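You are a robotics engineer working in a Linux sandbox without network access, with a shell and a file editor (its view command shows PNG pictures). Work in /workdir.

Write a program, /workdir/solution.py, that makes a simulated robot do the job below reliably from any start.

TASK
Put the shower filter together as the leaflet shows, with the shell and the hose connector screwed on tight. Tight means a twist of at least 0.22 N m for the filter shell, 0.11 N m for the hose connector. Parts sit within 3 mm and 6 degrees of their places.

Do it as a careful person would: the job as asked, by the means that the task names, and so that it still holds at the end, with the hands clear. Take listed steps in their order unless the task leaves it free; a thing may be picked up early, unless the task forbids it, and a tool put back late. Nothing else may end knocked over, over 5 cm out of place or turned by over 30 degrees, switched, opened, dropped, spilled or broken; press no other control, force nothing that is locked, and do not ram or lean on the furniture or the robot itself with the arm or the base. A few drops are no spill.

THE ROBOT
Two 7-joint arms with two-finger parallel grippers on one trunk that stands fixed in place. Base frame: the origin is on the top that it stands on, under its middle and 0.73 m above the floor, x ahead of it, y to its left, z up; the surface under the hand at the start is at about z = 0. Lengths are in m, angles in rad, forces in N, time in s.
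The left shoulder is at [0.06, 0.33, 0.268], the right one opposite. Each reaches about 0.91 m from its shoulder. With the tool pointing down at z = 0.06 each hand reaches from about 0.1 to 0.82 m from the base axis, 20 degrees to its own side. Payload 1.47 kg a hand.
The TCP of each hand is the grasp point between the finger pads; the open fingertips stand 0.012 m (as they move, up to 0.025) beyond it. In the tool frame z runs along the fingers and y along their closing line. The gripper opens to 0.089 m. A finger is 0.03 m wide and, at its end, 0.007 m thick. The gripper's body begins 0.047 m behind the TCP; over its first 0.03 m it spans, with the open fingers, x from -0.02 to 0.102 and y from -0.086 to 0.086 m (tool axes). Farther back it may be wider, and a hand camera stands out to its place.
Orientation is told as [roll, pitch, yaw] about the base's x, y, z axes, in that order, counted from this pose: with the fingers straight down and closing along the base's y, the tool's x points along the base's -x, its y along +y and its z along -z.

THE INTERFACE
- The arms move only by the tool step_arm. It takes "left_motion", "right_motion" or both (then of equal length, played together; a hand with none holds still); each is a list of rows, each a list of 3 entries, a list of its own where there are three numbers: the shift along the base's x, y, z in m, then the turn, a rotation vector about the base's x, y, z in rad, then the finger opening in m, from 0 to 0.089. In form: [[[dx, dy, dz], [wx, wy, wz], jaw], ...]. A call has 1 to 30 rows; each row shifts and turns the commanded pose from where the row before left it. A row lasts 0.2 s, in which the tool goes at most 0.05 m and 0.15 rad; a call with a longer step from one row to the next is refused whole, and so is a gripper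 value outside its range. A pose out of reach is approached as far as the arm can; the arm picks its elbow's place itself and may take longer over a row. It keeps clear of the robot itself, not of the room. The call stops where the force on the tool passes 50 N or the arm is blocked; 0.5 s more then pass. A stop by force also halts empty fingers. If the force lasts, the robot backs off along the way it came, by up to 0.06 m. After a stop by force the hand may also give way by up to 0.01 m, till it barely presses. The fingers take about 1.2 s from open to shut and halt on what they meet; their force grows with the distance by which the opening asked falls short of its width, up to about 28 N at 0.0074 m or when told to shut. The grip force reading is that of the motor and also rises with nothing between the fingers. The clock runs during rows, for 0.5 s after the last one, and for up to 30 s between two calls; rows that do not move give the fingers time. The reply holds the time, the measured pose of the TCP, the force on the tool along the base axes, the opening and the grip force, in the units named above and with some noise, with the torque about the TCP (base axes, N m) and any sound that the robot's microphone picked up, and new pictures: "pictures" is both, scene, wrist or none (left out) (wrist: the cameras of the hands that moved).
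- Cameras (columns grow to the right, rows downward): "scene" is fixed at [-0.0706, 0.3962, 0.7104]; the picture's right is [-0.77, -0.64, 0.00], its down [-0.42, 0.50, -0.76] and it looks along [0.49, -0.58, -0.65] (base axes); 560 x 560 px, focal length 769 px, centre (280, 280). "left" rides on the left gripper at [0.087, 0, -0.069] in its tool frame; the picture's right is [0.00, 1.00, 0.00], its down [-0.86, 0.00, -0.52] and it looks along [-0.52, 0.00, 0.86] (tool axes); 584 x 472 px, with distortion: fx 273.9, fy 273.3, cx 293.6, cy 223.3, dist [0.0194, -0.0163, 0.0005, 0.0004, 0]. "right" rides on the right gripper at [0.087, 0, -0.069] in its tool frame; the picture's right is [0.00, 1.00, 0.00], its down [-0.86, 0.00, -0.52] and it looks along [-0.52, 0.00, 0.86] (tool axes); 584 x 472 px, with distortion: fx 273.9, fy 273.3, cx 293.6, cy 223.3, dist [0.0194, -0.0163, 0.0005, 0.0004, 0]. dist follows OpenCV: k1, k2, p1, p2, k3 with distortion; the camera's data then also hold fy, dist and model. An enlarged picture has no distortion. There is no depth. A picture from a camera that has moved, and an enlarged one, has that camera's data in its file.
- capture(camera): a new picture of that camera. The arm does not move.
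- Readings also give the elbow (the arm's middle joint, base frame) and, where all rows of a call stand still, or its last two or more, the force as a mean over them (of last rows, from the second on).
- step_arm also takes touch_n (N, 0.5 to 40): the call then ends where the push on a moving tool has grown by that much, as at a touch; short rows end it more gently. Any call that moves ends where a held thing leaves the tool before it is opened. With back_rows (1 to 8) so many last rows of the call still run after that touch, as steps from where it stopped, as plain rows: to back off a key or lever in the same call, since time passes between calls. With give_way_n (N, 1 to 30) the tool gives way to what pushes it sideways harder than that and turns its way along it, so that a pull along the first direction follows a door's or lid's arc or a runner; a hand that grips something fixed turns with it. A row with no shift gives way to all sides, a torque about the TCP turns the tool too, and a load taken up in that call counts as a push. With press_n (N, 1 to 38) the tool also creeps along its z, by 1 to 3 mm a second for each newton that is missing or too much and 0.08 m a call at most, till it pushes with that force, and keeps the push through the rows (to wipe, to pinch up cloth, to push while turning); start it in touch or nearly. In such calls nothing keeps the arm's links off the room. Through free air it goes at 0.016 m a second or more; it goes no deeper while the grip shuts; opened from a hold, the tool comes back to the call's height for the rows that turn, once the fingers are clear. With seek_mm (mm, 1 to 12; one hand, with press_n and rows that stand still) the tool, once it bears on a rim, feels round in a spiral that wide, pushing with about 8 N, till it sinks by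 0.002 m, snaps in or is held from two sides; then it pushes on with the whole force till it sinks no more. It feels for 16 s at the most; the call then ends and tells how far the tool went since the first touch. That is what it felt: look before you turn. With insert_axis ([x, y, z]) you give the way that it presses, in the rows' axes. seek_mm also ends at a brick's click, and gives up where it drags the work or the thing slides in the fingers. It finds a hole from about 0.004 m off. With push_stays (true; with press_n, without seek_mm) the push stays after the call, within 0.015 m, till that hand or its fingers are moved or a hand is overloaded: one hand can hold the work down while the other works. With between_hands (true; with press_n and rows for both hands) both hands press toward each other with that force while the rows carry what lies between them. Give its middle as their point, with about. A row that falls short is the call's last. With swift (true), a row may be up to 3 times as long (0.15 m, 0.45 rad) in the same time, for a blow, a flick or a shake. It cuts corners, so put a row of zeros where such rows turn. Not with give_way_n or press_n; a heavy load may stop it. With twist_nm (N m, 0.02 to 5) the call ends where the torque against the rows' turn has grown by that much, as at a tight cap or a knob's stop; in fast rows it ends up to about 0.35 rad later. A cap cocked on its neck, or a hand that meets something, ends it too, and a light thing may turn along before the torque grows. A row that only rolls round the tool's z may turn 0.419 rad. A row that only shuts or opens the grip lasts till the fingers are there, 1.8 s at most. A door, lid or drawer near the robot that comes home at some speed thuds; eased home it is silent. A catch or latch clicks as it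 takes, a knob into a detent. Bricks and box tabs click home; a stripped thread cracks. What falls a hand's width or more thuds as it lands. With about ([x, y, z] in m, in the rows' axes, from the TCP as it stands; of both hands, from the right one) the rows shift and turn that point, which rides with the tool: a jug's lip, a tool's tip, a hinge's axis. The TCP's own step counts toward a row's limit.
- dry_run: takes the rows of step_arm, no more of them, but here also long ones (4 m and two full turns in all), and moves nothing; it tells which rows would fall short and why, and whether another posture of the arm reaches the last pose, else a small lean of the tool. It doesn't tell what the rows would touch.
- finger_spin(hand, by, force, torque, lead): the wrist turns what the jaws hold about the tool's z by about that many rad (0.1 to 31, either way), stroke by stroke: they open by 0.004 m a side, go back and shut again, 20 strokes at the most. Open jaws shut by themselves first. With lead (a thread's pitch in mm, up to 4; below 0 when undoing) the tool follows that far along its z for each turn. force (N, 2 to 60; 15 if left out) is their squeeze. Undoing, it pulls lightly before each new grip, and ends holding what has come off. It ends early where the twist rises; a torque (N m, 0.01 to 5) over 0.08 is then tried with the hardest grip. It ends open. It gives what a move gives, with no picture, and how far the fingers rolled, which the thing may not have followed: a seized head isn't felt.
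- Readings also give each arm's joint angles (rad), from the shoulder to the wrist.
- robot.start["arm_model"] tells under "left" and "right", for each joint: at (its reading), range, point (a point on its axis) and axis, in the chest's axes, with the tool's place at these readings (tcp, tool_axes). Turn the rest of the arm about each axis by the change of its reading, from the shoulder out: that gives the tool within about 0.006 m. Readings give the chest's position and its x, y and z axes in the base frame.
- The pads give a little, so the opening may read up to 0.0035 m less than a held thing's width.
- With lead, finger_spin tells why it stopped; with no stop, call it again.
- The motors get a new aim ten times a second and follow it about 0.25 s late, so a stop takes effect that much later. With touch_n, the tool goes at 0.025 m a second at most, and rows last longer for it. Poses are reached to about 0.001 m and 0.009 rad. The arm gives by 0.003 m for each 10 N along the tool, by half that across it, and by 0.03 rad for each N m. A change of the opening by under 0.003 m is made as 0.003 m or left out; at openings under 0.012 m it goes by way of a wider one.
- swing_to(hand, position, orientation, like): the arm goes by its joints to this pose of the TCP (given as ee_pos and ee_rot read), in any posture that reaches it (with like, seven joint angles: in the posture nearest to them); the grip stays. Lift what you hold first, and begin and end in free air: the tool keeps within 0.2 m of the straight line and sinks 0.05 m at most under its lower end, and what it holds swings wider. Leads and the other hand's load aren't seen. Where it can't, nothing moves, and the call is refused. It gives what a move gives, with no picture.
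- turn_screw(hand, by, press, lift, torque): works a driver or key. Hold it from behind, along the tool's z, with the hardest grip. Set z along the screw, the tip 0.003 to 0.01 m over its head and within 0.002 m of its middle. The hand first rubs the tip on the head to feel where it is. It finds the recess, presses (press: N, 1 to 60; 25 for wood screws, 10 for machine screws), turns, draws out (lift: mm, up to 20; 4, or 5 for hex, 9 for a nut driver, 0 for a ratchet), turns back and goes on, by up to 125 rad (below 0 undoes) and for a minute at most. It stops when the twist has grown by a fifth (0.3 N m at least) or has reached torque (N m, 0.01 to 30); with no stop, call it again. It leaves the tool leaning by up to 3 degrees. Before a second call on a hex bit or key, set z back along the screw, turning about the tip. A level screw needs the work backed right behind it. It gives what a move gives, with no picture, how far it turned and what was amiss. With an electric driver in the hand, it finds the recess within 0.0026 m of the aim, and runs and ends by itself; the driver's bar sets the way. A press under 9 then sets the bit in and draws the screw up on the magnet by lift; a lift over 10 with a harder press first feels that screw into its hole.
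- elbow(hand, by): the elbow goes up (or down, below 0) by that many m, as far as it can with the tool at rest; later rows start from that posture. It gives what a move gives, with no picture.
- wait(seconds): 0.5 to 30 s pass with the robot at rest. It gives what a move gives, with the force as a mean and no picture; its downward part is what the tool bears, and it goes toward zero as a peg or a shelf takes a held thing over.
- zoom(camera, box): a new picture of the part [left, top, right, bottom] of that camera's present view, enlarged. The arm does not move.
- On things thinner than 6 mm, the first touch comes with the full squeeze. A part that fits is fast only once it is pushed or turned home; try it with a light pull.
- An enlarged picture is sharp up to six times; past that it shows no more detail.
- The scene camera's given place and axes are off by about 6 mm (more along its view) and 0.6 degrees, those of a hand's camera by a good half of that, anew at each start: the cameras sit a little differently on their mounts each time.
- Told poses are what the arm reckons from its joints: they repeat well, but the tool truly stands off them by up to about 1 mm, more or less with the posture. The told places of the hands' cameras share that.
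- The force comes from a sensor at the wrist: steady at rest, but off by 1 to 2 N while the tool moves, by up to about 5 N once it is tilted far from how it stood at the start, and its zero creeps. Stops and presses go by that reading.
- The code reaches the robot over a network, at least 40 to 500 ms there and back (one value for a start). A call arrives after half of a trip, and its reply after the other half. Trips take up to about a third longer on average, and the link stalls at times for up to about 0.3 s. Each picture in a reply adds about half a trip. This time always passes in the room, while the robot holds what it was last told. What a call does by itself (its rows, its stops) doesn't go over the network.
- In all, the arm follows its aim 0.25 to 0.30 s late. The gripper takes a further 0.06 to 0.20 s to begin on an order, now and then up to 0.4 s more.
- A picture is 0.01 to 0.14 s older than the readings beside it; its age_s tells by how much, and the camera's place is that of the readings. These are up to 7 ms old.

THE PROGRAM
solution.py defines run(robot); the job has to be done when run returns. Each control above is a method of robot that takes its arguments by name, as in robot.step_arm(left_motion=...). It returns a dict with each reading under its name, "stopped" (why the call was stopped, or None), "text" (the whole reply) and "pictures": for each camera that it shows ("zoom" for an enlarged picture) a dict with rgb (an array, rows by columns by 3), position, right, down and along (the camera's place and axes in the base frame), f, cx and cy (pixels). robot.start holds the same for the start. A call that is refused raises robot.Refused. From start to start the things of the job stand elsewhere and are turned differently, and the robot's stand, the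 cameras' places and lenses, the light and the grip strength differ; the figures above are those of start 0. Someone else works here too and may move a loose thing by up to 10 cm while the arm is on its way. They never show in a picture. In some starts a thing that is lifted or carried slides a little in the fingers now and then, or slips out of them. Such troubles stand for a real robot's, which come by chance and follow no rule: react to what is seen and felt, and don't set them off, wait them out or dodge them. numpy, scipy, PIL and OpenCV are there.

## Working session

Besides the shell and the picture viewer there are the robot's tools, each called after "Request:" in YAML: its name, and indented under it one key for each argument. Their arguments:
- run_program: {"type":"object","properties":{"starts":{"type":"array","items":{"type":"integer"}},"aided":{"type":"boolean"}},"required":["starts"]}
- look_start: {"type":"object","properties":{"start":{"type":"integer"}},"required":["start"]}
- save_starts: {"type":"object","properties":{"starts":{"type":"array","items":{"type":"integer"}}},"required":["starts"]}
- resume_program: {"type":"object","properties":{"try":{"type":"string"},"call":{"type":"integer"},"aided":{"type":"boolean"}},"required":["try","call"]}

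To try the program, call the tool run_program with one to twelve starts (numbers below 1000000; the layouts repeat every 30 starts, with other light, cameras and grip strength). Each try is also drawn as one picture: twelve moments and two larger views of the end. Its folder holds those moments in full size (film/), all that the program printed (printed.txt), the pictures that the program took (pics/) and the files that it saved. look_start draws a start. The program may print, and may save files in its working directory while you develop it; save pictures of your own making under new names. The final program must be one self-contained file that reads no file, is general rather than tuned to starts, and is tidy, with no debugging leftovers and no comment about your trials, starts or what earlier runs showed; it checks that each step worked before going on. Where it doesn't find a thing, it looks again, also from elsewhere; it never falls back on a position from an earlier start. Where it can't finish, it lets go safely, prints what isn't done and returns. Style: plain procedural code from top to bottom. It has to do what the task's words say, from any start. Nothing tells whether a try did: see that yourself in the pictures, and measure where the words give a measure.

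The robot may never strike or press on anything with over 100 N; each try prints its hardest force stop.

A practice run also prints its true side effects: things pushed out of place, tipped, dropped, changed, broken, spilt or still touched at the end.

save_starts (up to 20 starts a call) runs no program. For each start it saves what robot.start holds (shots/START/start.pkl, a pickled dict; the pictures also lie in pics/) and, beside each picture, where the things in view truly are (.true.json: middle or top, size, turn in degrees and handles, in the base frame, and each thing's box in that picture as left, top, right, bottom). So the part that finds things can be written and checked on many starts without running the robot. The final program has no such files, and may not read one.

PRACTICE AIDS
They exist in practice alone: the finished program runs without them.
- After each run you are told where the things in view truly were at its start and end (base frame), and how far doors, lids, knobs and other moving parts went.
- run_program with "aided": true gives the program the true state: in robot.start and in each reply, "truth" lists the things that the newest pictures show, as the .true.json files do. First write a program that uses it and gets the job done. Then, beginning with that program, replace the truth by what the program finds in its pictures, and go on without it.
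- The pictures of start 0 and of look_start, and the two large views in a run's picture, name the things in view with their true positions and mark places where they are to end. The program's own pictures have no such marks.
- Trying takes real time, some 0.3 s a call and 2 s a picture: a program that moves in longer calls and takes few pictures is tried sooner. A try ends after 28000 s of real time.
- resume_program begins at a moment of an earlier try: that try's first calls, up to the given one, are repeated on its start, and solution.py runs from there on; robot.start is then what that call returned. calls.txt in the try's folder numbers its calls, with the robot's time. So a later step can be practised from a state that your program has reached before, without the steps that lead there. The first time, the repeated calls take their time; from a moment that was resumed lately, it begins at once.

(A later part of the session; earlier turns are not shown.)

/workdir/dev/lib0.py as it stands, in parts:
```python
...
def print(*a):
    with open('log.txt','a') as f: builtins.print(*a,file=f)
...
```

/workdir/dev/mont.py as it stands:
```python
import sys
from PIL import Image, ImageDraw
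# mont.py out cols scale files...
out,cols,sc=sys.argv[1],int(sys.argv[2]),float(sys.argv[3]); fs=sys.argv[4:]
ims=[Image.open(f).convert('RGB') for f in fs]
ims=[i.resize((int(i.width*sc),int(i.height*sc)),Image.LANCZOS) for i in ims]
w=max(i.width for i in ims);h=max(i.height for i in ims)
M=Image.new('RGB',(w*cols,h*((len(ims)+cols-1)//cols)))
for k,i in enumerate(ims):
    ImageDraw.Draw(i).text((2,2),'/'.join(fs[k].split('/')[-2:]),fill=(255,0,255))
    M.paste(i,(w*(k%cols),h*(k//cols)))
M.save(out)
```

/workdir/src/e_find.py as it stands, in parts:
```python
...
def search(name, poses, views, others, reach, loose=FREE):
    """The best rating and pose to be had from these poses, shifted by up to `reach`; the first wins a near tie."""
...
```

```bash
cd /workdir; grep -n "seat_ring\|PRINT" runs/034_start1/log.txt runs/034_start16/log.txt | cut -c1-140; a=$(grep -m1 "put_on.*ring" runs/034_start1/log.txt | awk '{print $1}'); W=200 dev/lg 034_start1 $a 330 | sed 's/cup\[\([-0-9 ]*\)\] y[-0-9]*/cup/; s/ t0//g' | grep "press=\|SEE ring\|FOUND ring\|PRINT\|press_on\|HELD" | cut -c1-150
```

```text
runs/034_start1/log.txt:203: 126 212  seat_ring
runs/034_start1/log.txt:299: 194 333 PRINT Trying again: the ring does not go down onto the shoulder.
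runs/034_start1/log.txt:321: 207 364  seat_ring
runs/034_start1/log.txt:422: 278 495 PRINT Trying again: the ring does not go down onto the shoulder.
runs/034_start1/log.txt:444: 291 527  seat_ring
runs/034_start1/log.txt:551: 359 656 PRINT Trying again: the right arm was stopped on its way (stopped (right hand): the held thing left the
runs/034_start1/log.txt:748: 473 933   PRINT The shell is tightened with 0.47 N m.
runs/034_start1/log.txt:898: 583 1196   PRINT The connector is tightened with 0.22 N m.
runs/034_start1/log.txt:926: 604 1239 PRINT The filter is put together.
runs/034_start16/log.txt:125:  74 127 PRINT Trying again: the cartridge is not where it was seen.
runs/034_start16/log.txt:230: 138 236  seat_ring
runs/034_start16/log.txt:320: 202 343 PRINT Trying again: the ring does not go down onto the shoulder.
runs/034_start16/log.txt:342: 215 372  seat_ring
runs/034_start16/log.txt:474: 315 599   PRINT The shell is tightened with 0.40 N m.
runs/034_start16/log.txt:677: 478 845 PRINT Trying again: the connector does not get tight.
runs/034_start16/log.txt:775: 552 977   PRINT The connector is tightened with 0.23 N m.
runs/034_start16/log.txt:803: 573 1012 PRINT The filter is put together.
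 115 197 HELD ring 0.68 [201.3 -105.1 65.2] tilt 2.8 err[-1.6 0.9 -1.8] t1 d[-1.9 0.1 1.5] was [202.9 -106.0 66.7] tilt 0.0 err[-0.1 0.0 -0.3] t1
 120 202 HELD ring 0.67 [241.9 24.2 118.6] tilt 3.2 err[-2.0 1.1 -2.4] t1 d[-1.9 0.2 1.4] was [243.7 23.4 120.0] tilt 0.1 err[-0.4 0.4 -1.0] t1
 132 217 SEE ring 0.53 1 [281.8 -1.7 49.8] tilt 3.7 err[-3.4 1.2 -10.2] t20
 135 223 SEE ring 0.51 2 [286.3 -2.0 58.9] tilt 15.2 err[0.6 0.7 -1.2] t20
 136 225 press_on ring 0.05 6 0.056
 141 236 .step_ r press=6 [287.3 -1.6 93.4] [-0.01 0.00 1.94] F[1.4 -1.2 6.0] M[0.03 -0.20 -0.03] w50.4 g2 ring[284 -3 68] y-92 t2 cup
 141 236 press_on -> 0.005040000388604325 cpu 0.0
 144 238 SEE ring 0.55 1 [284.1 -0.1 48.9] tilt 6.8 err[-1.2 3.0 -11.1] t20
 147 242 SEE ring 0.59 2 [286.0 -2.2 58.3] tilt 16.2 err[0.1 0.6 -1.8] t20
 148 244 press_on ring 0.05 9 0.056
 153 255 .step_ r press=9 [286.9 -1.4 88.0] [1.74] F[-0.4 -1.8 9.1] M[-0.06 0.19 0.03] w51.2 g3 ring[283 -3 66] y-92 t9 cup
 153 255 press_on -> -0.0003599997728368082 cpu 0.0
 153 255 press_on ring 0.055 4 0.046
 159 268 .step_ r press=4 [286.9 -1.9 78.3] [1.74] F[-0.3 0.2 3.6] M[0.03 0.06 0.00] w55.2 g0 ring[284 -2 63] y-92 t21 cup
 159 268 press_on -> 0.0007062502271631896 cpu 0.0
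 162 270 SEE ring 0.68 1 [284.1 1.0 49.2] tilt 9.9 err[-0.3 2.7 -10.9] t20
 165 275 SEE ring 0.58 2 [285.7 -1.9 58.5] tilt 16.3 err[0.9 -0.0 -1.7] t20
 166 276 press_on ring 0.05 12 0.056
 171 288 .step_ r press=12 [286.4 -0.3 89.3] [-0.01 -0.00 1.67] F[-2.6 -1.0 13.4] M[-0.07 0.30 -0.01] w46.0 g14 ring[280 -1 68] y-95 t10 cup
 171 288 press_on -> 0.0009400001413675946 cpu 0.0
 171 288 press_on ring 0.055 4 0.046
 176 300 .step_ r press=4 [287.0 -1.7 77.7] [0.01 0.00 1.67] F[-0.7 -1.2 4.1] M[-0.01 0.10 0.02] w54.8 g1 ring[284 -1 63] y-90 t22 cup
 176 300 press_on -> 0.0001062501413676073 cpu 0.0
 179 302 SEE ring 0.62 1 [284.8 2.5 56.8] tilt 17.5 err[-0.0 3.3 -3.4] t21
 182 306 SEE ring 0.74 2 [285.0 -0.5 59.4] tilt 20.0 err[0.0 0.4 -0.7] t21
 183 308 press_on ring 0.05 15 0.056
 188 319 .step_ r press=15 [286.5 0.1 87.4] [0.01 0.00 1.69] F[-1.6 -4.3 14.9] M[-0.15 0.37 0.07] w52.0 g6 ring[283 -1 65] y-90 t11 cup
 188 319 press_on -> -0.000960001246396433 cpu 0.0
 188 319 press_on ring 0.055 4 0.046
 193 331 .step_ r press=4 [286.5 -0.6 77.8] [1.69] F[-0.6 -1.4 4.4] M[0.00 0.11 0.02] w54.8 g1 ring[284 -1 64] y-91 t22 cup
 193 331 press_on -> 0.00020624875360355371 cpu 0.0
 194 333 PRINT Trying again: the ring does not go down onto the shoulder.
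 206 345 FOUND ring [282.9 -0.3 60.0] tilt 19.2 err[-2.1 0.6 -0.2] t22
 210 366 SEE ring 0.72 1 [283.9 -1.5 59.4] tilt 23.1 err[-1.3 -0.6 -0.8] t22
 213 370 SEE ring 0.72 2 [284.6 -1.4 60.4] tilt 23.4 err[-0.6 -0.5 0.2] t22
 214 374 press_on ring 0.05 6 0.056
 219 386 .step_ r press=6 [285.9 -0.9 88.2] [1.71] F[0.6 -0.7 6.1] M[-0.02 0.12 0.02] w50.4 g2 ring[282 -1 66] y-93 t10 cup t1
 219 386 press_on -> -0.00016000186483031836 cpu 0.0
 219 386 press_on ring 0.055 4 0.046
 224 398 .step_ r press=4 [286.7 -1.1 77.8] [1.71] F[-0.7 -1.4 4.5] M[-0.08 0.10 0.02] w54.8 g1 ring[284 -2 63] y-93 t21 cup
 224 398 press_on -> 0.00020624813516967322 cpu 0.0
 227 400 SEE ring 0.69 1 [284.7 -0.5 60.3] tilt 22.5 err[-0.4 1.2 0.1] t21
 230 405 SEE ring 0.72 2 [284.8 -0.6 59.9] tilt 22.6 err[-0.3 1.2 -0.3] t21
 231 406 press_on ring 0.05 9 0.056
 236 418 .step_ r press=9 [286.7 -1.2 87.9] [1.70] F[-0.9 -2.6 10.4] M[-0.06 0.28 0.03] w50.8 g3 ring[283 -1 66] y-94 t9 cup
 236 418 press_on -> -0.00046000049438094104 cpu 0.0
 236 418 press_on ring 0.055 4 0.046
 241 430 .step_ r press=4 [286.8 -0.5 78.6] [0.01 0.00 1.70] F[-0.9 -1.5 4.3] M[-0.04 0.10 0.02] w54.8 g2 ring[284 -1 63] y-94 t20 cup
 241 430 press_on -> 0.0010062495056190543 cpu 0.0
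 244 432 SEE ring 0.69 1 [284.7 -0.2 59.9] tilt 20.9 err[-0.4 0.6 -0.3] t20
 247 437 SEE ring 0.71 2 [284.6 -0.6 60.3] tilt 20.5 err[-0.4 0.3 0.1] t20
 248 439 press_on ring 0.05 12 0.056
 253 449 .step_ r press=12 [285.8 -0.1 86.9] [0.00 -0.01 1.67] F[-1.5 -3.3 11.2] M[-0.02 0.05 0.01] w50.8 g25 ring[282 -1 66] y-96 t12 cup
 253 449 press_on -> -0.0014600005170899918 cpu 0.0
 253 449 press_on ring 0.055 4 0.046
 259 461 .step_ r press=4 [285.6 -0.5 86.5] [0.01 -0.00 1.67] F[-1.0 0.0 3.7] M[0.01 0.09 -0.01] w55.2 g1 ring[282 -4 62] y-94 t20 cup
 259 461 press_on -> 0.008906249482909995 cpu 0.0
 262 462 SEE ring 0.57 1 [284.5 -5.7 57.4] tilt 19.1 err[1.5 -1.8 -2.8] t19
 265 467 SEE ring 0.74 2 [283.0 -4.8 59.2] tilt 17.3 err[0.2 -1.2 -0.9] t19
 266 469 press_on ring 0.05 15 0.056
 271 480 .step_ r press=15 [287.0 -0.9 90.9] [-0.02 -0.01 2.04] F[4.4 -0.1 13.0] M[0.13 -0.24 -0.02] w51.6 g5 ring[281 -4 66] y-99 t5 cup
 271 480 press_on -> 0.0025400012743592576 cpu 0.0
 271 480 press_on ring 0.055 4 0.046
 277 493 .step_ r press=4 [283.2 -3.3 77.7] [0.01 -0.00 2.04] F[-0.4 0.5 2.7] M[-0.04 0.04 0.00] w55.2 g1 ring[280 -4 64] y-96 t23 cup
 277 493 press_on -> 0.00010625127435928 cpu 0.0
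 278 495 PRINT Trying again: the ring does not go down onto the shoulder.
 290 507 FOUND ring [281.0 -4.2 59.6] tilt 20.2 err[-0.9 -0.5 -0.5] t21
 294 529 SEE ring 0.73 1 [280.6 -3.8 59.1] tilt 22.0 err[-1.3 -0.4 -1.1] t21
 297 534 SEE ring 0.71 2 [281.0 -3.6 60.8] tilt 22.5 err[-0.9 -0.2 0.6] t21
 298 537 press_on ring 0.05 6 0.056
 303 549 .step_ r press=6 [282.6 -3.2 88.3] [2.20] F[0.9 0.9 5.2] M[-0.03 0.06 0.02] w50.8 g2 ring[279 -5 66] y-98 t9 cup t1
 303 549 press_on -> -6.000015603477987e-05 cpu 0.0
 303 549 press_on ring 0.055 4 0.046
 308 561 .step_ r press=4 [282.4 -4.0 78.2] [2.20] F[-0.2 -0.7 4.2] M[-0.11 0.11 0.02] w55.2 g1 ring[279 -6 64] y-97 t22 cup
 308 561 press_on -> 0.0006062498439652342 cpu 0.0
 311 563 SEE ring 0.70 1 [279.2 -4.3 60.8] tilt 23.3 err[-0.8 -0.1 0.6] t21
 314 568 SEE ring 0.75 2 [279.9 -4.7 61.9] tilt 24.8 err[-0.2 -0.4 1.6] t21
 315 570 press_on ring 0.05 9 0.056
 320 583 .step_ r press=9 [282.1 -3.3 87.0] [2.17] F[-0.6 -0.9 8.6] M[-0.15 0.19 0.03] w50.8 g2 ring[279 -5 63] y-97 t22 cup
 320 583 press_on -> -0.0013600004103305197 cpu 0.0
 320 583 press_on ring 0.055 4 0.046
 325 595 .step_ r press=4 [282.6 -3.2 77.8] [2.17] F[-0.4 -0.7 3.8] M[-0.10 0.15 0.01] w55.5 g2 ring[281 -4 62] y-98 t18 cup
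 325 595 press_on -> 0.00020624958966947854 cpu 0.0
 328 597 SEE ring 0.77 1 [281.1 -3.0 60.4] tilt 21.8 err[-0.7 0.2 1.2] t18
```

```bash
cd /workdir; W=200 dev/lg 034_start1 114 142 | sed 's/ t0//g' | cut -c1-190; python dev/mont.py /tmp/a.png 3 0.8 runs/034_start1/v0132*ring.jpg runs/034_start1/v0135*ring.jpg runs/034_start1/v0182*_ring.jpg runs/034_start1/v0230*_ring.jpg; ls runs/034_start1/v0182* runs/034_start1/v0135*
```

```text
 115 197 HELD ring 0.68 [201.3 -105.1 65.2] tilt 2.8 err[-1.6 0.9 -1.8] t1 d[-1.9 0.1 1.5] was [202.9 -106.0 66.7] tilt 0.0 err[-0.1 0.0 -0.3] t1
 115 197 put_on right ring
 120 202 HELD ring 0.67 [241.9 24.2 118.6] tilt 3.2 err[-2.0 1.1 -2.4] t1 d[-1.9 0.2 1.4] was [243.7 23.4 120.0] tilt 0.1 err[-0.4 0.4 -1.0] t1
 121 202 SEE cup with cartridge 0.66 1 [286.8 -2.0 10.0] tilt 0.0 err[-0.2 0.0 0.0]
 123 208 .step_ r touch=2.5 [286.9 -2.0 127.9] [2.62] F[-0.2 -0.1 0.2] M[0.01 -0.04 0.00] w35.2 g0 ring[287 -2 105] y-93 t1 cup[287 -2 38] y12
 124 208 SEE cup with cartridge 0.60 1 [286.4 -2.2 10.0] tilt 0.0 err[-0.6 -0.2 -0.0]
 126 212 seat_ring
 128 213 SEE cup with cartridge 0.40 1 [286.8 -2.3 10.0] tilt 0.0 err[-0.2 -0.3 0.0]
 131 217 SEE cup with cartridge 0.48 2 [286.5 -2.3 10.0] tilt 0.0 err[-0.5 -0.3 -0.0]
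 132 217 SEE ring 0.53 1 [281.8 -1.7 49.8] tilt 3.7 err[-3.4 1.2 -10.2] t20
 135 223 SEE ring 0.51 2 [286.3 -2.0 58.9] tilt 15.2 err[0.6 0.7 -1.2] t20
 136 225 press_on ring 0.05 6 0.056
 139 231 .step_ r touch=3 [286.3 -2.4 99.2] [1.94] F[-0.1 -0.1 0.1] M[0.01 -0.03 0.00] w49.6 g0 ring[285 -3 63] y-91 t20 cup[287 -2 38] y12
 140 233 .step_ r touch=4 [287.3 -2.2 94.3] [1.94] F[1.2 1.0 1.4] M[0.03 -0.11 0.01] w50.0 g1 ring[284 -3 68] y-93 t3 cup[287 -2 38] y12 row 9: TOUCH
 141 236 .step_ r press=6 [287.3 -1.6 93.4] [-0.01 0.00 1.94] F[1.4 -1.2 6.0] M[0.03 -0.20 -0.03] w50.4 g2 ring[284 -3 68] y-92 t2 cup[287 -2 38] y12
 141 236 press_on -> 0.005040000388604325 cpu 0.0
runs/034_start1/v0135_46_ring.jpg
runs/034_start1/v0135_46_ring.pkl
runs/034_start1/v0135_47_ring.jpg
runs/034_start1/v0135_47_ring.pkl
runs/034_start1/v0182_58_ring.jpg
runs/034_start1/v0182_58_ring.pkl
runs/034_start1/v0182_59_ring.jpg
runs/034_start1/v0182_59_ring.pkl
```

View /tmp/a.png

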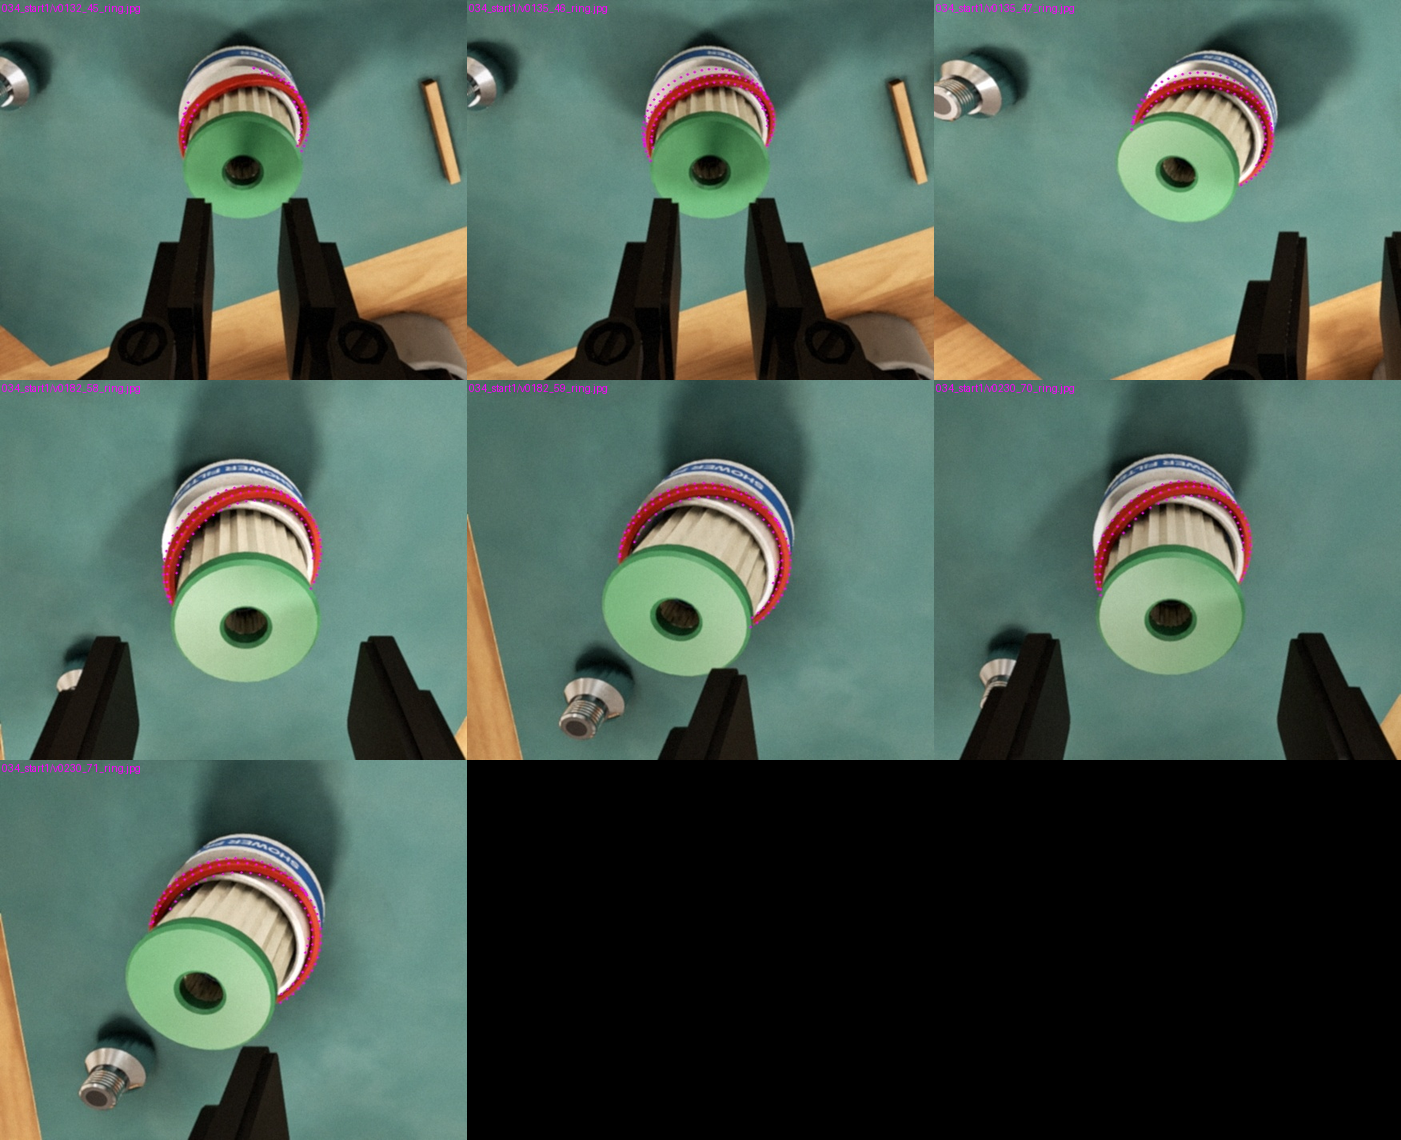

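```bash
cd /workdir; cat > dev/ringstat.py <<'E'
import sys,re
for d in sys.argv[1:]:
    out=[];on=False;cur=''
    for l in open(d+'/log.txt'):
        if 'seat_ring' in l: on=True
        if 'add_part shell' in l: break
        if not on: continue
        if 'press_on ring' in l: w=l.split(); cur='%d/%s'%(float(w[4])*1000,w[5])
        m=re.search(r'ring\[(\S+) (\S+) (\S+)\] y\S+ t(\d+) cup\[(\S+) (\S+)',l)
        if m and (' press=' in l or 'touch=3' in l and not out):
            a=[int(x) for x in m.groups()]; out.append('%s:z%d t%d d%.0f'%(cur if ' press=' in l else 'start',a[2],a[3],((a[0]-a[4])**2+(a[1]-a[5])**2)**.5))
    print(d[5:],' | '.join(out)[:700])
E
python dev/ringstat.py runs/034_* runs/033_start{0,3,4,6,7,8,9,10,11,13}
```

```text
034_start0 start:z62 t17 d1 | 50/6:z67 t2 d1 | 50/9:z61 t14 d1 | 50/12:z59 t13 d1 | 55/4:z53 t0 d1
034_start1 start:z63 t20 d2 | 50/6:z68 t2 d3 | 50/9:z66 t9 d3 | 55/4:z63 t21 d2 | 50/12:z68 t10 d7 | 55/4:z63 t22 d2 | 50/15:z65 t11 d3 | 55/4:z64 t22 d2 | 50/6:z66 t10 d3 | 55/4:z63 t21 d2 | 50/9:z66 t9 d3 | 55/4:z63 t20 d2 | 50/12:z66 t12 d4 | 55/4:z62 t20 d1 | 50/15:z66 t5 d2 | 55/4:z64 t23 d3 | 50/6:z66 t9 d3 | 55/4:z64 t22 d4 | 50/9:z63 t22 d4 | 55/4:z62 t18 d1 | 50/12:z53 t0 d1 | 55/4:z53 t0 d1
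034_start12 start:z62 t19 d1 | 50/6:z60 t14 d0 | 55/4:z53 t0 d1
034_start14 start:z62 t14 d1 | 50/6:z61 t12 d0 | 50/9:z60 t11 d0 | 55/4:z53 t0 d0
034_start15 start:z62 t13 d0 | 50/6:z53 t0 d1 | 55/4:z53 t0 d1
034_start16 start:z63 t21 d2 | 50/6:z63 t21 d2 | 55/4:z63 t21 d4 | 50/9:z63 t22 d3 | 55/4:z63 t20 d2 | 50/12:z68 t2 d2 | 50/15:z67 t4 d2 | 50/6:z67 t3 d2
034_start17 start:z62 t14 d1 | 50/6:z61 t14 d0 | 55/4:z53 t0 d1 | 50/9:z53 t0 d1 | 55/4:z53 t0 d1
034_start5 
033_start0 start:z61 t16 d1 | 50/6:z53 t1 d1 | 55/4:z53 t0 d1
033_start3 start:z62 t17 d1 | 50/6:z62 t17 d1 | 55/4:z62 t17 d1 | 50/9:z63 t21 d2 | 55/4:z62 t18 d1 | 50/12:z54 t4 d2 | 55/4:z53 t0 d1
033_start4 start:z63 t15 d1 | 50/6:z53 t0 d1 | 55/4:z53 t0 d0 | 50/9:z53 t0 d1 | 55/4:z53 t0 d1
033_start6 start:z62 t13 d1 | 50/6:z62 t12 d1 | 50/9:z60 t8 d1 | 55/4:z53 t0 d0
033_start7 start:z63 t20 d1 | 50/6:z62 t11 d0 | 55/4:z62 t10 d1 | 50/9:z61 t10 d1 | 55/4:z60 t9 d0 | 50/12:z53 t0 d1 | 55/4:z53 t0 d0
033_start8 start:z53 t0 d1 | 50/6:z53 t0 d1 | 55/4:z53 t0 d0
033_start9 start:z63 t15 d1 | 50/6:z67 t3 d1 | 50/9:z61 t10 d0 | 55/4:z61 t9 d0 | 50/12:z53 t0 d0 | 55/4:z53 t0 d1
033_start10 start:z62 t16 d1 | 50/6:z53 t0 d1 | 55/4:z53 t0 d1
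033_start11 start:z62 t11 d0 | 50/6:z53 t0 d1 | 55/4:z53 t0 d1 | 50/9:z53 t0 d1 | 55/4:z53 t1 d0
033_start13 start:z62 t16 d1 | 50/6:z53 t0 d1 | 55/4:z53 t0 d1
```

```bash
cd /workdir; ls runs | tr '\n' ' '; ls dev; for d in runs/00* runs/01[0-5]*; do echo $d $(grep -il ring $d/*.txt 2>/dev/null | xargs -n1 basename 2>/dev/null) $(wc -l < $d/calls.txt); done
```

```text
003_start1 004_start1 005_start1 006_start1 007_start1 008_start1 009_start1 010_start3 011_start27 011_start6 012_start0 012_start1 012_start17 012_start24 013_start25 013_start9 014_start4 015_start4 016_start0 016_start12 016_start17 016_start2 016_start24 016_start26 017_start1 017_start9 018_start1 018_start9 019_start1 020_start1 021_start1 022_start1 023_start0 023_start17 023_start2 023_start24 024_start24 025_start24 026_start24 027_start24 028_start24 029_start24 030_start24 031_start24 032_start24 033_start0 033_start10 033_start11 033_start12 033_start13 033_start3 033_start4 033_start5 033_start6 033_start7 033_start8 033_start9 034_start0 034_start1 034_start12 034_start14 034_start15 034_start16 034_start17 034_start5 colstat.py
dims.py
ed.py
exp1.py
exp2.py
exp3.py
exp4.py
exp5.py
fake.py
kin.py
lg
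lib0.py
lib1.py
mk.sh
mont.py
moves.py
rel.py
res.py
ringstat.py
shim.py
tdet.py
tfetch.py
vt.py
runs/003_start1 printed.txt 34
runs/004_start1 printed.txt 115
runs/005_start1 68
runs/006_start1 log.txt 87
runs/007_start1 log.txt 143
runs/008_start1 log.txt 125
runs/009_start1 log.txt 172
runs/010_start3 log.txt 65
runs/011_start27 log.txt 155
runs/011_start6 log.txt 63
runs/012_start0 8
runs/012_start1 139
runs/012_start17 8
runs/012_start24 8
runs/013_start25 log.txt 139
runs/013_start9 log.txt 54
runs/014_start4 2
runs/015_start4 5
```

```bash
cd /workdir; W=200 dev/lg 034_start16 190 250 | sed 's/ t0//g' | grep -v "FOUND\|swing" | cut -c1-170
```

```text
 190 324 SEE cup with cartridge 0.65 1 [233.5 5.9 10.0] tilt 0.0 err[-0.5 -0.1 -0.0]
 191 324 SEE ring 0.73 1 [232.6 5.3 58.6] tilt 20.6 err[-0.3 -1.1 -1.6] t20
 194 328 SEE ring 0.77 2 [232.6 5.5 59.1] tilt 21.2 err[-0.3 -0.9 -1.1] t20
 195 330 press_on ring 0.05 15 0.056
 198 334 .step_ r touch=3 [232.9 6.4 102.9] [-2.14] F[-0.2 1.1 0.5] M[-0.14 -0.02 0.00] w49.6 g0 ring[232 7 63] y-93 t20 cup[234 6 38] y162
 199 338 .step_ r touch=4 [234.0 6.2 94.2] [-2.14] F[0.5 0.2 1.2] M[-0.10 -0.03 0.00] w50.1 g0 ring[232 7 68] y-91 t2 cup[234 6 38] y162 row 14: TOUCH
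 200 340 .step_ r press=15 [235.9 6.0 91.8] [0.01 0.01 -2.15] F[2.8 -5.2 14.9] M[-0.39 -0.32 -0.05] w52.1 g5 ring[232 7 67] y-90 t4 cup[234 6 38] y162
 200 340 press_on -> 0.003440003168849362 cpu 0.0
 201 342 .step_ r [232.9 6.4 105.6] [-2.14] F[-0.2 0.7 0.3] M[-0.10 -0.02 0.00] w49.6 g0 row 2: the held thing left the tool
 202 343 PRINT Trying again: the ring does not go down onto the shoulder.
 202 343 let_go
 206 347 survey
 214 354 find_parts
 214 354 find_parts -> cpu 15.5
 214 354 add_part ring
 215 372 seat_ring
 217 374 SEE cup with cartridge 0.58 1 [233.4 6.1 10.0] tilt 0.0 err[-0.6 0.1 -0.0]
 218 374 SEE ring 0.75 1 [231.9 6.1 57.8] tilt 17.6 err[-1.8 -0.3 -1.4] t18
 221 379 SEE ring 0.77 2 [232.4 6.2 57.9] tilt 18.8 err[-1.4 -0.3 -1.3] t18
 222 381 press_on ring 0.05 6 0.056
 225 386 .step_ r touch=3 [233.2 5.6 100.2] [-2.20] F[0.3 0.8 0.1] M[-0.12 0.06 0.00] w49.6 g0 ring[233 7 62] y-91 t18 cup[234 6 38] y162
 226 389 .step_ r touch=4 [234.5 5.7 93.3] [-2.20] F[1.2 0.2 1.2] M[-0.15 0.03 0.01] w50.1 g1 ring[232 7 67] y-90 t4 cup[234 6 38] y162 row 10: TOUCH
 227 392 .step_ r press=6 [234.2 6.1 92.5] [0.01 -0.00 -2.20] F[1.9 -1.7 6.5] M[-0.27 -0.10 -0.01] w50.4 g2 ring[232 7 67] y-90 t3 cup[234 6 38] y162
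 227 392 press_on -> 0.004140002267364877 cpu 0.0
 229 393 SEE cup with cartridge 0.57 1 [233.3 6.2 10.0] tilt 0.0 err[-0.7 0.2 -0.0]
 230 393 SEE ring 0.80 1 [233.7 5.9 48.9] tilt 5.6 err[-1.1 0.1 -1.1]
 233 398 SEE ring 0.79 2 [233.5 5.5 48.9] tilt 6.5 err[-1.3 -0.2 -1.1]
 234 400 add_part shell
 234 400 take shell
 237 403 SEE shell 0.82 1 [359.3 -70.2 10.0] tilt 0.0 err[-0.7 -0.2 -0.5]
 239 408 .step_ r touch=4 [358.8 -70.3 54.7] [-2.09] F[0.4 0.9 0.3] M[-0.12 0.07 0.00] w72.8 g0 shel[360 -70 45] y134 cup[234 6 38] y162
 240 410 .step_ r [358.9 -70.3 55.0] [-2.09] F[-1.3 0.5 4.0] M[-0.22 0.01 -0.03] w58.8 g27 shel[360 -70 45] y134 cup[234 6 38] y162
 241 412 .step_ r [358.8 -70.2 105.0] [-2.09] F[0.2 0.7 -0.8] M[-0.09 0.03 0.00] w58.8 g27 shel[359 -70 95] y134 cup[234 6 38] y162
 242 412 HELD shell 0.78 [358.6 -70.8 58.6] tilt 0.2 err[-0.3 -0.7 -0.9] d[-0.8 -0.2 1.4] was [359.2 -70.1 60.0] tilt 0.0 err[0.2 -0.1 0.5]
 242 412 put_on right shell
 242 412 travel -> False cpu 0.1
 245 416 HELD shell 0.76 [246.7 -42.9 118.9] tilt 0.3 err[-0.4 -0.7 -1.6] d[-0.5 0.0 1.2] was [246.5 -42.4 120.1] tilt 0.1 err[-0.5 -0.4 -0.4]
 246 416 SEE cup with ring 0.78 1 [233.2 6.4 10.0] tilt 0.0 err[-0.8 0.4 -0.0]
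 247 419 .step_ r [233.3 5.8 164.9] [-1.31] F[0.4 0.5 -0.7] M[-0.05 0.07 0.00] w58.8 g27 shel[234 6 155] y179 cup[234 6 38] y162
 248 426 .step_ r touch=2.5 [233.1 5.4 109.8] [-1.31] F[0.2 0.2 0.9] M[-0.05 0.07 0.00] w58.8 g27 shel[233 6 99] y179 cup[233 6 38] y162 row 29: TOUCH
 249 435 .step_ r press=5 twist=0.08 [234.5 5.9 107.9] [-0.01 -0.00 0.77] F[2.7 -0.1 6.5] M[-0.16 0.11 0.02] w58.8 g27 shel[235 6 98] y-62 cup[235 6 38] y143
```

```bash
cd /workdir; grep -i -A12 "ring" runs/004_start1/printed.txt | cut -c1-170 | head -50; grep -n -i "ring" dev/exp*.py | cut -c1-190 | head -40
```

```text
{'name': 'sealing ring', 'centre': [0.203, -0.108, 0.02], 'size': [0.059, 0.059, 0.006], 'yaw': -95.0, 'tilt': 0, 'foot_top_z': [0.017, 0.023]}
go right t 166.8 [0.2789, -0.1043, 0.2091] [0.0, -0.471, 1.565] F [-0.5, 0.4, 1.2] M [-0.15, -0.06, -0.04] w 0.0572 g 0.1 q [2.094, -2.018, -0.981, 2.728, -1.253, 1.74, -
     ['right hand out of reach, approached as far as the arm can: row 4 (row 4: joint 2, 7 at its end (1 is at the shoulder); short by 0.003 m and 0.07 rad)']
{'name': 'sealing ring', 'centre': [0.203, -0.108, 0.02], 'size': [0.059, 0.059, 0.006], 'yaw': -95.0, 'tilt': 0, 'foot_top_z': [0.017, 0.023]}
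go right t 168.8 [0.2797, -0.0996, 0.2141] [-0.002, -0.003, 1.569] F [-0.3, -0.2, 0.1] M [0.03, -0.05, 0.0] w 0.0572 g 0.0 q [2.407, -1.518, -0.969, 2.44, -1.059, 1.899, 
go left t 169.8 [0.2736, 0.1492, 0.2815] [-0.016, -0.56, -1.527] F [-0.2, 0.2, 0.1] M [-0.03, -0.02, 0.01] w 0.0888 g 0.0 q [2.073, -2.018, -0.702, 2.655, -1.002, 1.792, 
     ['left hand out of reach, approached as far as the arm can: row 1 (row 1: joint 2, 7 at its end (1 is at the shoulder); short by 0.038 m and 0.087 rad)']
go right t 172.9 [0.2033, -0.1051, 0.1793] [0.0, -0.002, 0.001] F [-0.2, -0.2, 0.1] M [0.03, -0.04, 0.01] w 0.0572 g 0.0 q [2.178, -1.257, -0.939, 2.691, -0.876, 1.538, -
go right t 175.3 [0.203, -0.107, 0.0357] [-0.004, 0.0, 0.005] F [0.0, -1.8, 3.8] M [-0.14, -0.07, 0.02] w 0.058 g 1.6 q [2.224, -1.178, -1.478, 2.843, -1.363, 1.227, -1.2
grip right t 177.1 [0.2031, -0.1061, 0.0353] [-0.004, 0.0, 0.005] F [-0.4, -0.1, 0.1] M [0.0, -0.06, 0.01] w 0.0796 g 0.0 q [2.227, -1.178, -1.482, 2.841, -1.365, 1.225, 
go right t 178.9 [0.2026, -0.1068, 0.1801] [0.007, 0.004, -0.005] F [0.1, -0.3, -0.2] M [0.02, -0.01, 0.0] w 0.0796 g 0.1 q [2.171, -1.274, -0.935, 2.697, -0.876, 1.543, 
dev/exp1.py:18:    n='sealing ring'; truth(); c=C(n); R=rpy(0,0,np.radians(S['T'][n]['yaw']+90))
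dev/exp2.py:21:        for n in ['filter cup','strainer','sealing ring','filter shell','hose connector','pleated cartridge']:
dev/exp3.py:28:    n='sealing ring'; truth(); c=C(n); R=rpy(0,0,np.radians(S['T'][n]['yaw']+90))
```

```bash
cd /workdir; sed -n 17,45p dev/exp1.py | cut -c1-200; for r in 005 006 007 008 009; do echo == $r; grep -n -i "ring" runs/${r}_start1/log.txt 2>/dev/null | cut -c1-200 | head -14; done; sed -n 1,200p runs/005_start1/calls.txt | cut -c1-150 | sed -n 48,68p
```

```text
        grip(h,j); step(h,[0,0,0.07],n=2)
    n='sealing ring'; truth(); c=C(n); R=rpy(0,0,np.radians(S['T'][n]['yaw']+90))
    swing(h,[c[0],c[1],0.18],R); grip(h,0.02)
    go(h,[c[0],c[1],0.0435],R,v=0.02)
    for j in (0.026,0.029,0.032,0.035): grip(h,j)
    zoom(h,c,0.045,'w0')
    step(h,[0,0,0.095],n=8); tr(n)
    if C(n)[2]<0.05:
        off=R[:,1]*0.0255; c=C(n)
        go(h,c+off+[0,0,0.04],R,jaw=0.02,v=0.02)
        go(h,c+off+[0,0,0.024],R,touch_n=2)
        grip(h,0); step(h,[0,0,0.095],n=8); tr(n); rel=0.016
    else: rel=0.02
    truth(); d=C(CUP)-C(n); d[2]=0; step(h,d,n=10);  d=C(CUP)-C(n); d[2]=0; step(h,d)
    step(h,[0,0,-0.02],n=8,touch_n=1.5); tr(n,CUP)
    grip(h,rel); tr(n,CUP); step(h,[0,0,0.02],n=2); cup=C(CUP); zoom(h,cup+[0,0,.03],0.05,'w1')
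    for k in range(3):
        R=rpy(0,0,-k*1.05); cup=C(CUP)
        go(h,cup+[0,0,0.1],R); grip(h,0.049)
        go(h,cup+[0,0,0.047],R,touch_n=2,v=0.003); tr(n,CUP)
        grip(h,0.054); tr(n,CUP)
        step(h,[0,0,-0.025],n=12,touch_n=3); tr(n,CUP)
        go(h,cup+[0,0,0.11],R)
        if C(n)[2]<0.056: break
    zoom(h,cup+[0,0,.025],0.045,'w2')
    if C(n)[2]>0.056: return
    for n,z,j,up,dest,tq in (('filter shell',0.058,0.08,0.16,CUP,0.33),('hose connector',0.038,0.05,0.17,'filter shell',0.16)):
        R=rpy(0,0,-0.5)
        pick(h,n,z,j,up,R,dest); truth(n,dest)
== 005
== 006
5:   TRUE sealing ring [0.203, -0.107, 0.02] -94.0 0
7:   TRUE sealing ring [0.203, -0.107, 0.02] -94.0 0
9:   TRUE sealing ring [0.203, -0.107, 0.02] -94.0 0
13:   TRUE sealing ring [0.203, -0.107, 0.02] -94.0 0
16:   TRUE sealing ring [0.203, -0.107, 0.02] -94.0 0
== 007
1:   TRUE sealing ring [0.203, -0.107, 0.02] -94.0 0
5:   TRUE sealing ring [0.203, -0.107, 0.02] -94.0 0
6:   TRUE sealing ring [0.203, -0.107, 0.02] -93.0 0
9:   TRUE sealing ring [0.203, -0.107, 0.02] -93.0 0
13:   TRUE sealing ring [0.203, -0.106, 0.02] -93.0 0
14:   TRUE sealing ring [0.203, -0.105, 0.02] -93.0 0
17:   TRUE sealing ring [0.203, -0.105, 0.02] -93.0 0
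21:   TRUE sealing ring [0.203, -0.106, 0.02] -92.0 0
22:   TRUE sealing ring [0.202, -0.106, 0.02] -92.0 0
25:   TRUE sealing ring [0.203, -0.105, 0.02] -92.0 0
29:   TRUE sealing ring [0.202, -0.106, 0.02] -92.0 0
30:   TRUE sealing ring [0.202, -0.106, 0.02] -92.0 0
33:   TRUE sealing ring [0.202, -0.105, 0.02] -92.0 0
37:   TRUE sealing ring [0.202, -0.106, 0.02] -91.0 0
== 008
1:   TRUE sealing ring [0.203, -0.107, 0.02] -94.0 0
5:   TRUE sealing ring [0.203, -0.107, 0.02] -94.0 0
8:   TRUE sealing ring [0.203, -0.107, 0.02] -94.0 0
12:   TRUE sealing ring [0.204, -0.107, 0.02] -94.0 0
15:   TRUE sealing ring [0.204, -0.107, 0.02] -94.0 0
19:   TRUE sealing ring [0.204, -0.108, 0.02] -94.0 0
22:   TRUE sealing ring [0.204, -0.108, 0.02] -94.0 0
28:   TRUE sealing ring [0.203, -0.109, 0.02] -95.0 0
30:   TRUE sealing ring [0.203, -0.108, 0.115] -95.0 0
32:   TRUE sealing ring [0.286, -0.002, 0.114] -104.0 0
34:   TRUE sealing ring [0.286, -0.002, 0.101] -104.0 0
36:   TRUE sealing ring [0.287, -0.001, 0.062] -103.0 18
== 009
5:   TRUE sealing ring [0.203, -0.109, 0.02] -108.0 0
8:   TRUE sealing ring [0.203, -0.109, 0.02] -108.0 0
11:   TRUE sealing ring [0.203, -0.109, 0.02] -108.0 0
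15:   TRUE sealing ring [0.203, -0.109, 0.02] -108.0 0
48 57.5 s capture
49 59.6 s step_arm
50 60.7 s step_arm
51 61.0 s capture
52 61.3 s capture
53 61.7 s zoom
54 64.9 s step_arm
55 67.0 s step_arm
56 68.5 s step_arm
57 68.8 s zoom
58 70.2 s step_arm
59 70.5 s zoom
60 72.1 s step_arm
61 72.3 s zoom
62 74.0 s step_arm
63 74.2 s zoom
64 76.0 s step_arm
65 76.3 s zoom
66 78.0 s step_arm
67 78.2 s zoom
68 80.0 s step_arm
```

```bash
cd /workdir; for r in 006 007; do echo == $r; sed 's/ q \[.*//' runs/${r}_start1/log.txt | cut -c1-170 | head -46; done;  sed 's/ q \[.*//' runs/008_start1/log.txt | cut -c1-170 | head -32
```

```text
== 006
dict_keys(['stopped', 'text', 't', 'left_ee_pos', 'left_ee_rot', 'left_wrist_force', 'left_mean force', 'left_moment', 'left_gripper_width', 'left_grasp_force', 'left_joi
go r 81 | 203.2 -106.5 34.5 | 0.00 0.00 -0.07 |F -0.2 -0.1 -0.1 |Mz 0.0 w69.6 g0
grip r 83 | 203.2 -106.5 34.4 | 0.00 0.00 -0.07 |F -0.1 -0.1 0.1 |Mz 0.0 w55.2 g0
go r 86 | 202.7 -107.8 131.5 | 0.00 0.00 -0.07 |F -0.1 0.1 0.3 |Mz 0.0 w54.8 g0
   TRUE sealing ring [0.203, -0.107, 0.02] -94.0 0
go r 90 | 286.8 -2.6 129.0 | -0.00 -0.00 -0.07 |F -0.3 -0.4 0.2 |Mz 0.0 w54.8 g0
   TRUE sealing ring [0.203, -0.107, 0.02] -94.0 0
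step r 94 | 287.4 -2.6 72.0 | 0.00 -0.00 -0.07 |F -0.5 -0.3 1.6 |Mz 0.0 w54.8 g0 stopped in row 12 (right hand): TOUCH
   TRUE sealing ring [0.203, -0.107, 0.02] -94.0 0
   TRUE filter cup [0.287, -0.002, 0.038] 12.0 0
refused 477 is not a number from 0 to 472
grip r 97 | 287.3 -2.6 72.0 | 0.00 -0.00 -0.07 |F -0.4 0.0 0.2 |Mz 0.0 w65.6 g0
   TRUE sealing ring [0.203, -0.107, 0.02] -94.0 0
refused 477 is not a number from 0 to 472
go r 99 | 286.6 -2.1 160.8 | -0.00 -0.00 -0.07 |F -0.2 -0.2 0.1 |Mz 0.0 w65.6 g0
   TRUE sealing ring [0.203, -0.107, 0.02] -94.0 0
   TRUE filter cup [0.287, -0.002, 0.038] 12.0 0
== 007
   TRUE sealing ring [0.203, -0.107, 0.02] -94.0 0
go r 86 | 203.1 -106.6 33.6 | 0.00 0.00 -0.07 |F -0.2 -0.2 0.1 |Mz 0.0 w69.6 g0
grip r 87 | 203.1 -106.6 33.6 | 0.00 0.00 -0.07 |F -0.1 -0.1 0.2 |Mz 0.0 w56.8 g1
step r 89 | 202.7 -106.9 43.4 | 0.00 0.00 -0.07 |F -0.1 -0.1 0.1 |Mz -0.01 w57.6 g2
   TRUE sealing ring [0.203, -0.107, 0.02] -94.0 0
   TRUE sealing ring [0.203, -0.107, 0.02] -93.0 0
step r 98 | 202.4 -107.6 35.5 | -0.00 0.00 -0.07 |F -1.2 -2.1 3.8 |Mz -0.03 w57.2 g1
grip r 100 | 202.4 -107.6 35.7 | -0.01 0.00 -0.07 |F -0.2 -0.1 0.2 |Mz 0.0 w70.0 g0
   TRUE sealing ring [0.203, -0.107, 0.02] -93.0 0
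go r 106 | 203.4 -106.0 33.5 | 0.01 -0.01 -0.07 |F -0.2 -0.1 0.0 |Mz 0.0 w70.0 g0
grip r 107 | 203.4 -106.0 33.6 | 0.01 -0.01 -0.07 |F -0.3 -0.2 0.7 |Mz 0.0 w55.5 g1
step r 109 | 203.1 -106.3 43.2 | 0.01 -0.01 -0.07 |F -0.1 -0.3 -0.1 |Mz 0.0 w55.2 g1
   TRUE sealing ring [0.203, -0.106, 0.02] -93.0 0
   TRUE sealing ring [0.203, -0.105, 0.02] -93.0 0
step r 119 | 203.5 -105.1 43.3 | 0.00 -0.01 -0.07 |F -8.5 -4.9 25.6 |Mz -0.06 w57.6 g9
grip r 121 | 203.6 -104.8 44.9 | -0.00 -0.01 -0.07 |F -0.3 0.0 -0.1 |Mz 0.0 w70.4 g0
   TRUE sealing ring [0.203, -0.105, 0.02] -93.0 0
go r 127 | 202.9 -105.4 28.6 | -0.00 0.01 -0.07 |F -0.7 -1.1 1.7 |Mz 0.0 w70.4 g0 stops so far: 1, the hardest at 50 N stopped in row 1 (right hand): the force on the too
grip r 129 | 203.6 -104.0 32.2 | 0.00 0.00 -0.07 |F -2.0 -2.5 12.0 |Mz 0.0 w53.6 g6 stops so far: 1, the hardest at 50 N
step r 131 | 202.4 -105.6 35.7 | 0.00 0.00 -0.07 |F -0.2 -0.2 0.0 |Mz 0.0 w50.8 g1 stops so far: 1, the hardest at 50 N stopped in row 4 (right hand): the held thing left
   TRUE sealing ring [0.203, -0.106, 0.02] -92.0 0
   TRUE sealing ring [0.202, -0.106, 0.02] -92.0 0
step r 140 | 203.0 -105.0 32.2 | -0.00 0.00 -0.07 |F -2.8 -3.2 14.9 |Mz 0.0 w52.4 g4 stops so far: 1, the hardest at 50 N
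grip r 143 | 203.1 -104.9 32.6 | 0.00 0.00 -0.07 |F -0.2 0.0 0.1 |Mz 0.0 w70.0 g0 stops so far: 1, the hardest at 50 N
   TRUE sealing ring [0.203, -0.105, 0.02] -92.0 0
go r 148 | 202.6 -105.6 28.4 | 0.00 0.00 -0.07 |F -0.8 -0.3 2.0 |Mz 0.01 w70.0 g0 stops so far: 1, the hardest at 50 N
grip r 150 | 203.0 -104.3 32.6 | 0.00 0.00 -0.07 |F -2.1 -1.3 11.5 |Mz 0.02 w50.0 g4 stops so far: 1, the hardest at 50 N
step r 152 | 202.1 -106.5 34.9 | 0.00 0.00 -0.07 |F -0.3 0.0 0.2 |Mz 0.0 w46.7 g0 stops so far: 1, the hardest at 50 N stopped in row 4 (right hand): the held thing left 
   TRUE sealing ring [0.202, -0.106, 0.02] -92.0 0
   TRUE sealing ring [0.202, -0.106, 0.02] -92.0 0
step r 161 | 202.3 -105.2 32.7 | -0.01 0.00 -0.07 |F -4.5 -4.0 19.7 |Mz -0.02 w48.8 g5 stops so far: 1, the hardest at 50 N
grip r 163 | 202.3 -104.9 33.4 | -0.01 0.00 -0.07 |F -0.2 -0.2 0.1 |Mz 0.0 w69.6 g0 stops so far: 1, the hardest at 50 N
   TRUE sealing ring [0.202, -0.105, 0.02] -92.0 0
go r 169 | 201.5 -106.2 28.6 | 0.00 -0.00 -0.07 |F -1.0 -0.1 5.0 |Mz -0.03 w70.0 g1 stops so far: 1, the hardest at 50 N
grip r 171 | 202.1 -105.1 33.7 | 0.00 0.00 -0.07 |F -3.8 -5.0 21.3 |Mz 0.01 w43.6 g12 stops so far: 1, the hardest at 50 N
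step r 174 | 201.6 -106.2 36.9 | 0.00 0.00 -0.07 |F -0.2 0.3 0.6 |Mz 0.0 w40.4 g1 stops so far: 1, the hardest at 50 N stopped in row 4 (right hand): the held thing left 
   TRUE sealing ring [0.202, -0.106, 0.02] -91.0 0
   TRUE sealing ring [0.202, -0.106, 0.02] -91.0 0
step r 183 | 201.8 -105.5 33.7 | -0.00 0.00 -0.07 |F -3.3 -4.7 17.8 |Mz 0.01 w41.3 g5 stops so far: 1, the hardest at 50 N
grip r 185 | 201.7 -105.5 34.1 | 0.00 0.00 -0.07 |F -0.2 -0.2 0.2 |Mz 0.01 w70.0 g0 stops so far: 1, the hardest at 50 N
   TRUE sealing ring [0.203, -0.107, 0.02] -94.0 0
go r 82 | 203.1 -106.7 35.5 | 0.00 0.00 -0.07 |F -0.1 -0.1 0.2 |Mz 0.0 w69.6 g0
grip r 83 | 203.2 -106.5 35.6 | 0.00 0.00 -0.07 |F -0.3 0.3 0.6 |Mz 0.0 w53.2 g0
step r 85 | 203.2 -106.4 51.7 | 0.00 0.00 -0.07 |F -0.1 -0.5 0.0 |Mz 0.0 w52.8 g0
   TRUE sealing ring [0.203, -0.107, 0.02] -94.0 0
step r 88 | 203.4 -105.9 45.4 | 0.00 0.00 -0.07 |F -0.9 -0.8 2.4 |Mz 0.03 w52.8 g0 stopped in row 4 (right hand): TOUCH
grip r 89 | 202.8 -106.9 45.1 | 0.00 0.00 -0.07 |F -0.2 -0.3 0.1 |Mz 0.0 w69.6 g0
   TRUE sealing ring [0.203, -0.107, 0.02] -94.0 0
go r 91 | 202.2 -107.5 35.7 | 0.00 0.00 -0.07 |F -0.1 -0.2 0.4 |Mz 0.0 w69.6 g0
grip r 92 | 202.2 -107.5 35.8 | 0.00 0.00 -0.07 |F -0.1 -0.3 0.7 |Mz 0.0 w48.0 g1
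step r 94 | 202.7 -107.0 51.5 | 0.00 0.00 -0.07 |F -0.2 -0.1 -0.1 |Mz 0.0 w47.6 g0
   TRUE sealing ring [0.204, -0.107, 0.02] -94.0 0
step r 97 | 202.4 -107.0 46.0 | 0.00 0.00 -0.07 |F -1.1 -0.6 2.9 |Mz 0.0 w48.0 g0 stopped in row 4 (right hand): TOUCH
grip r 98 | 203.0 -108.3 46.3 | 0.00 0.00 -0.07 |F -0.2 -0.1 -0.1 |Mz 0.0 w70.0 g0
   TRUE sealing ring [0.204, -0.107, 0.02] -94.0 0
go r 100 | 204.2 -108.1 35.3 | -0.00 0.00 -0.07 |F -0.2 -0.1 0.1 |Mz 0.0 w70.0 g0
grip r 102 | 204.3 -107.9 35.6 | 0.00 -0.01 -0.07 |F -0.1 -0.2 1.0 |Mz 0.0 w40.4 g1
step r 103 | 204.2 -107.9 50.8 | 0.00 -0.01 -0.07 |F -0.3 -0.1 0.0 |Mz 0.0 w40.0 g0
   TRUE sealing ring [0.204, -0.108, 0.02] -94.0 0
step r 106 | 204.7 -107.7 47.4 | 0.00 -0.01 -0.07 |F -0.4 -0.1 0.5 |Mz -0.01 w40.0 g0 stopped in row 3 (right hand): TOUCH
grip r 108 | 204.7 -107.7 47.3 | 0.00 -0.01 -0.07 |F -0.2 -0.3 0.1 |Mz 0.0 w70.0 g0
   TRUE sealing ring [0.204, -0.108, 0.02] -94.0 0
go r 110 | 203.6 -108.4 59.9 | 0.00 0.01 -0.07 |F 0.2 -0.2 0.0 |Mz 0.0 w70.0 g0
go r 111 | 205.0 -82.6 59.4 | -0.00 0.00 -0.07 |F -0.2 -0.3 0.0 |Mz 0.0 w20.0 g0
grip r 112 | 205.1 -82.6 59.4 | -0.00 0.00 -0.07 |F -0.3 -0.4 0.0 |Mz 0.0 w20.0 g0
go r 114 | 205.0 -82.6 42.7 | -0.00 0.00 -0.07 |F -0.3 0.0 0.0 |Mz 0.0 w20.0 g0
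grip r 115 | 205.2 -82.7 43.7 | -0.00 0.00 -0.07 |F -0.3 -0.2 0.2 |Mz 0.0 w7.6 g26
   TRUE sealing ring [0.203, -0.109, 0.02] -95.0 0
step r 119 | 205.2 -82.7 139.1 | -0.00 0.00 -0.07 |F -0.4 -0.1 -0.1 |Mz 0.0 w7.6 g26
   TRUE sealing ring [0.203, -0.108, 0.115] -95.0 0
go r 123 | 288.3 23.3 137.6 | 0.00 0.00 -0.07 |F -0.4 -0.1 0.1 |Mz 0.0 w6.4 g26
   TRUE sealing ring [0.286, -0.002, 0.114] -104.0 0
```

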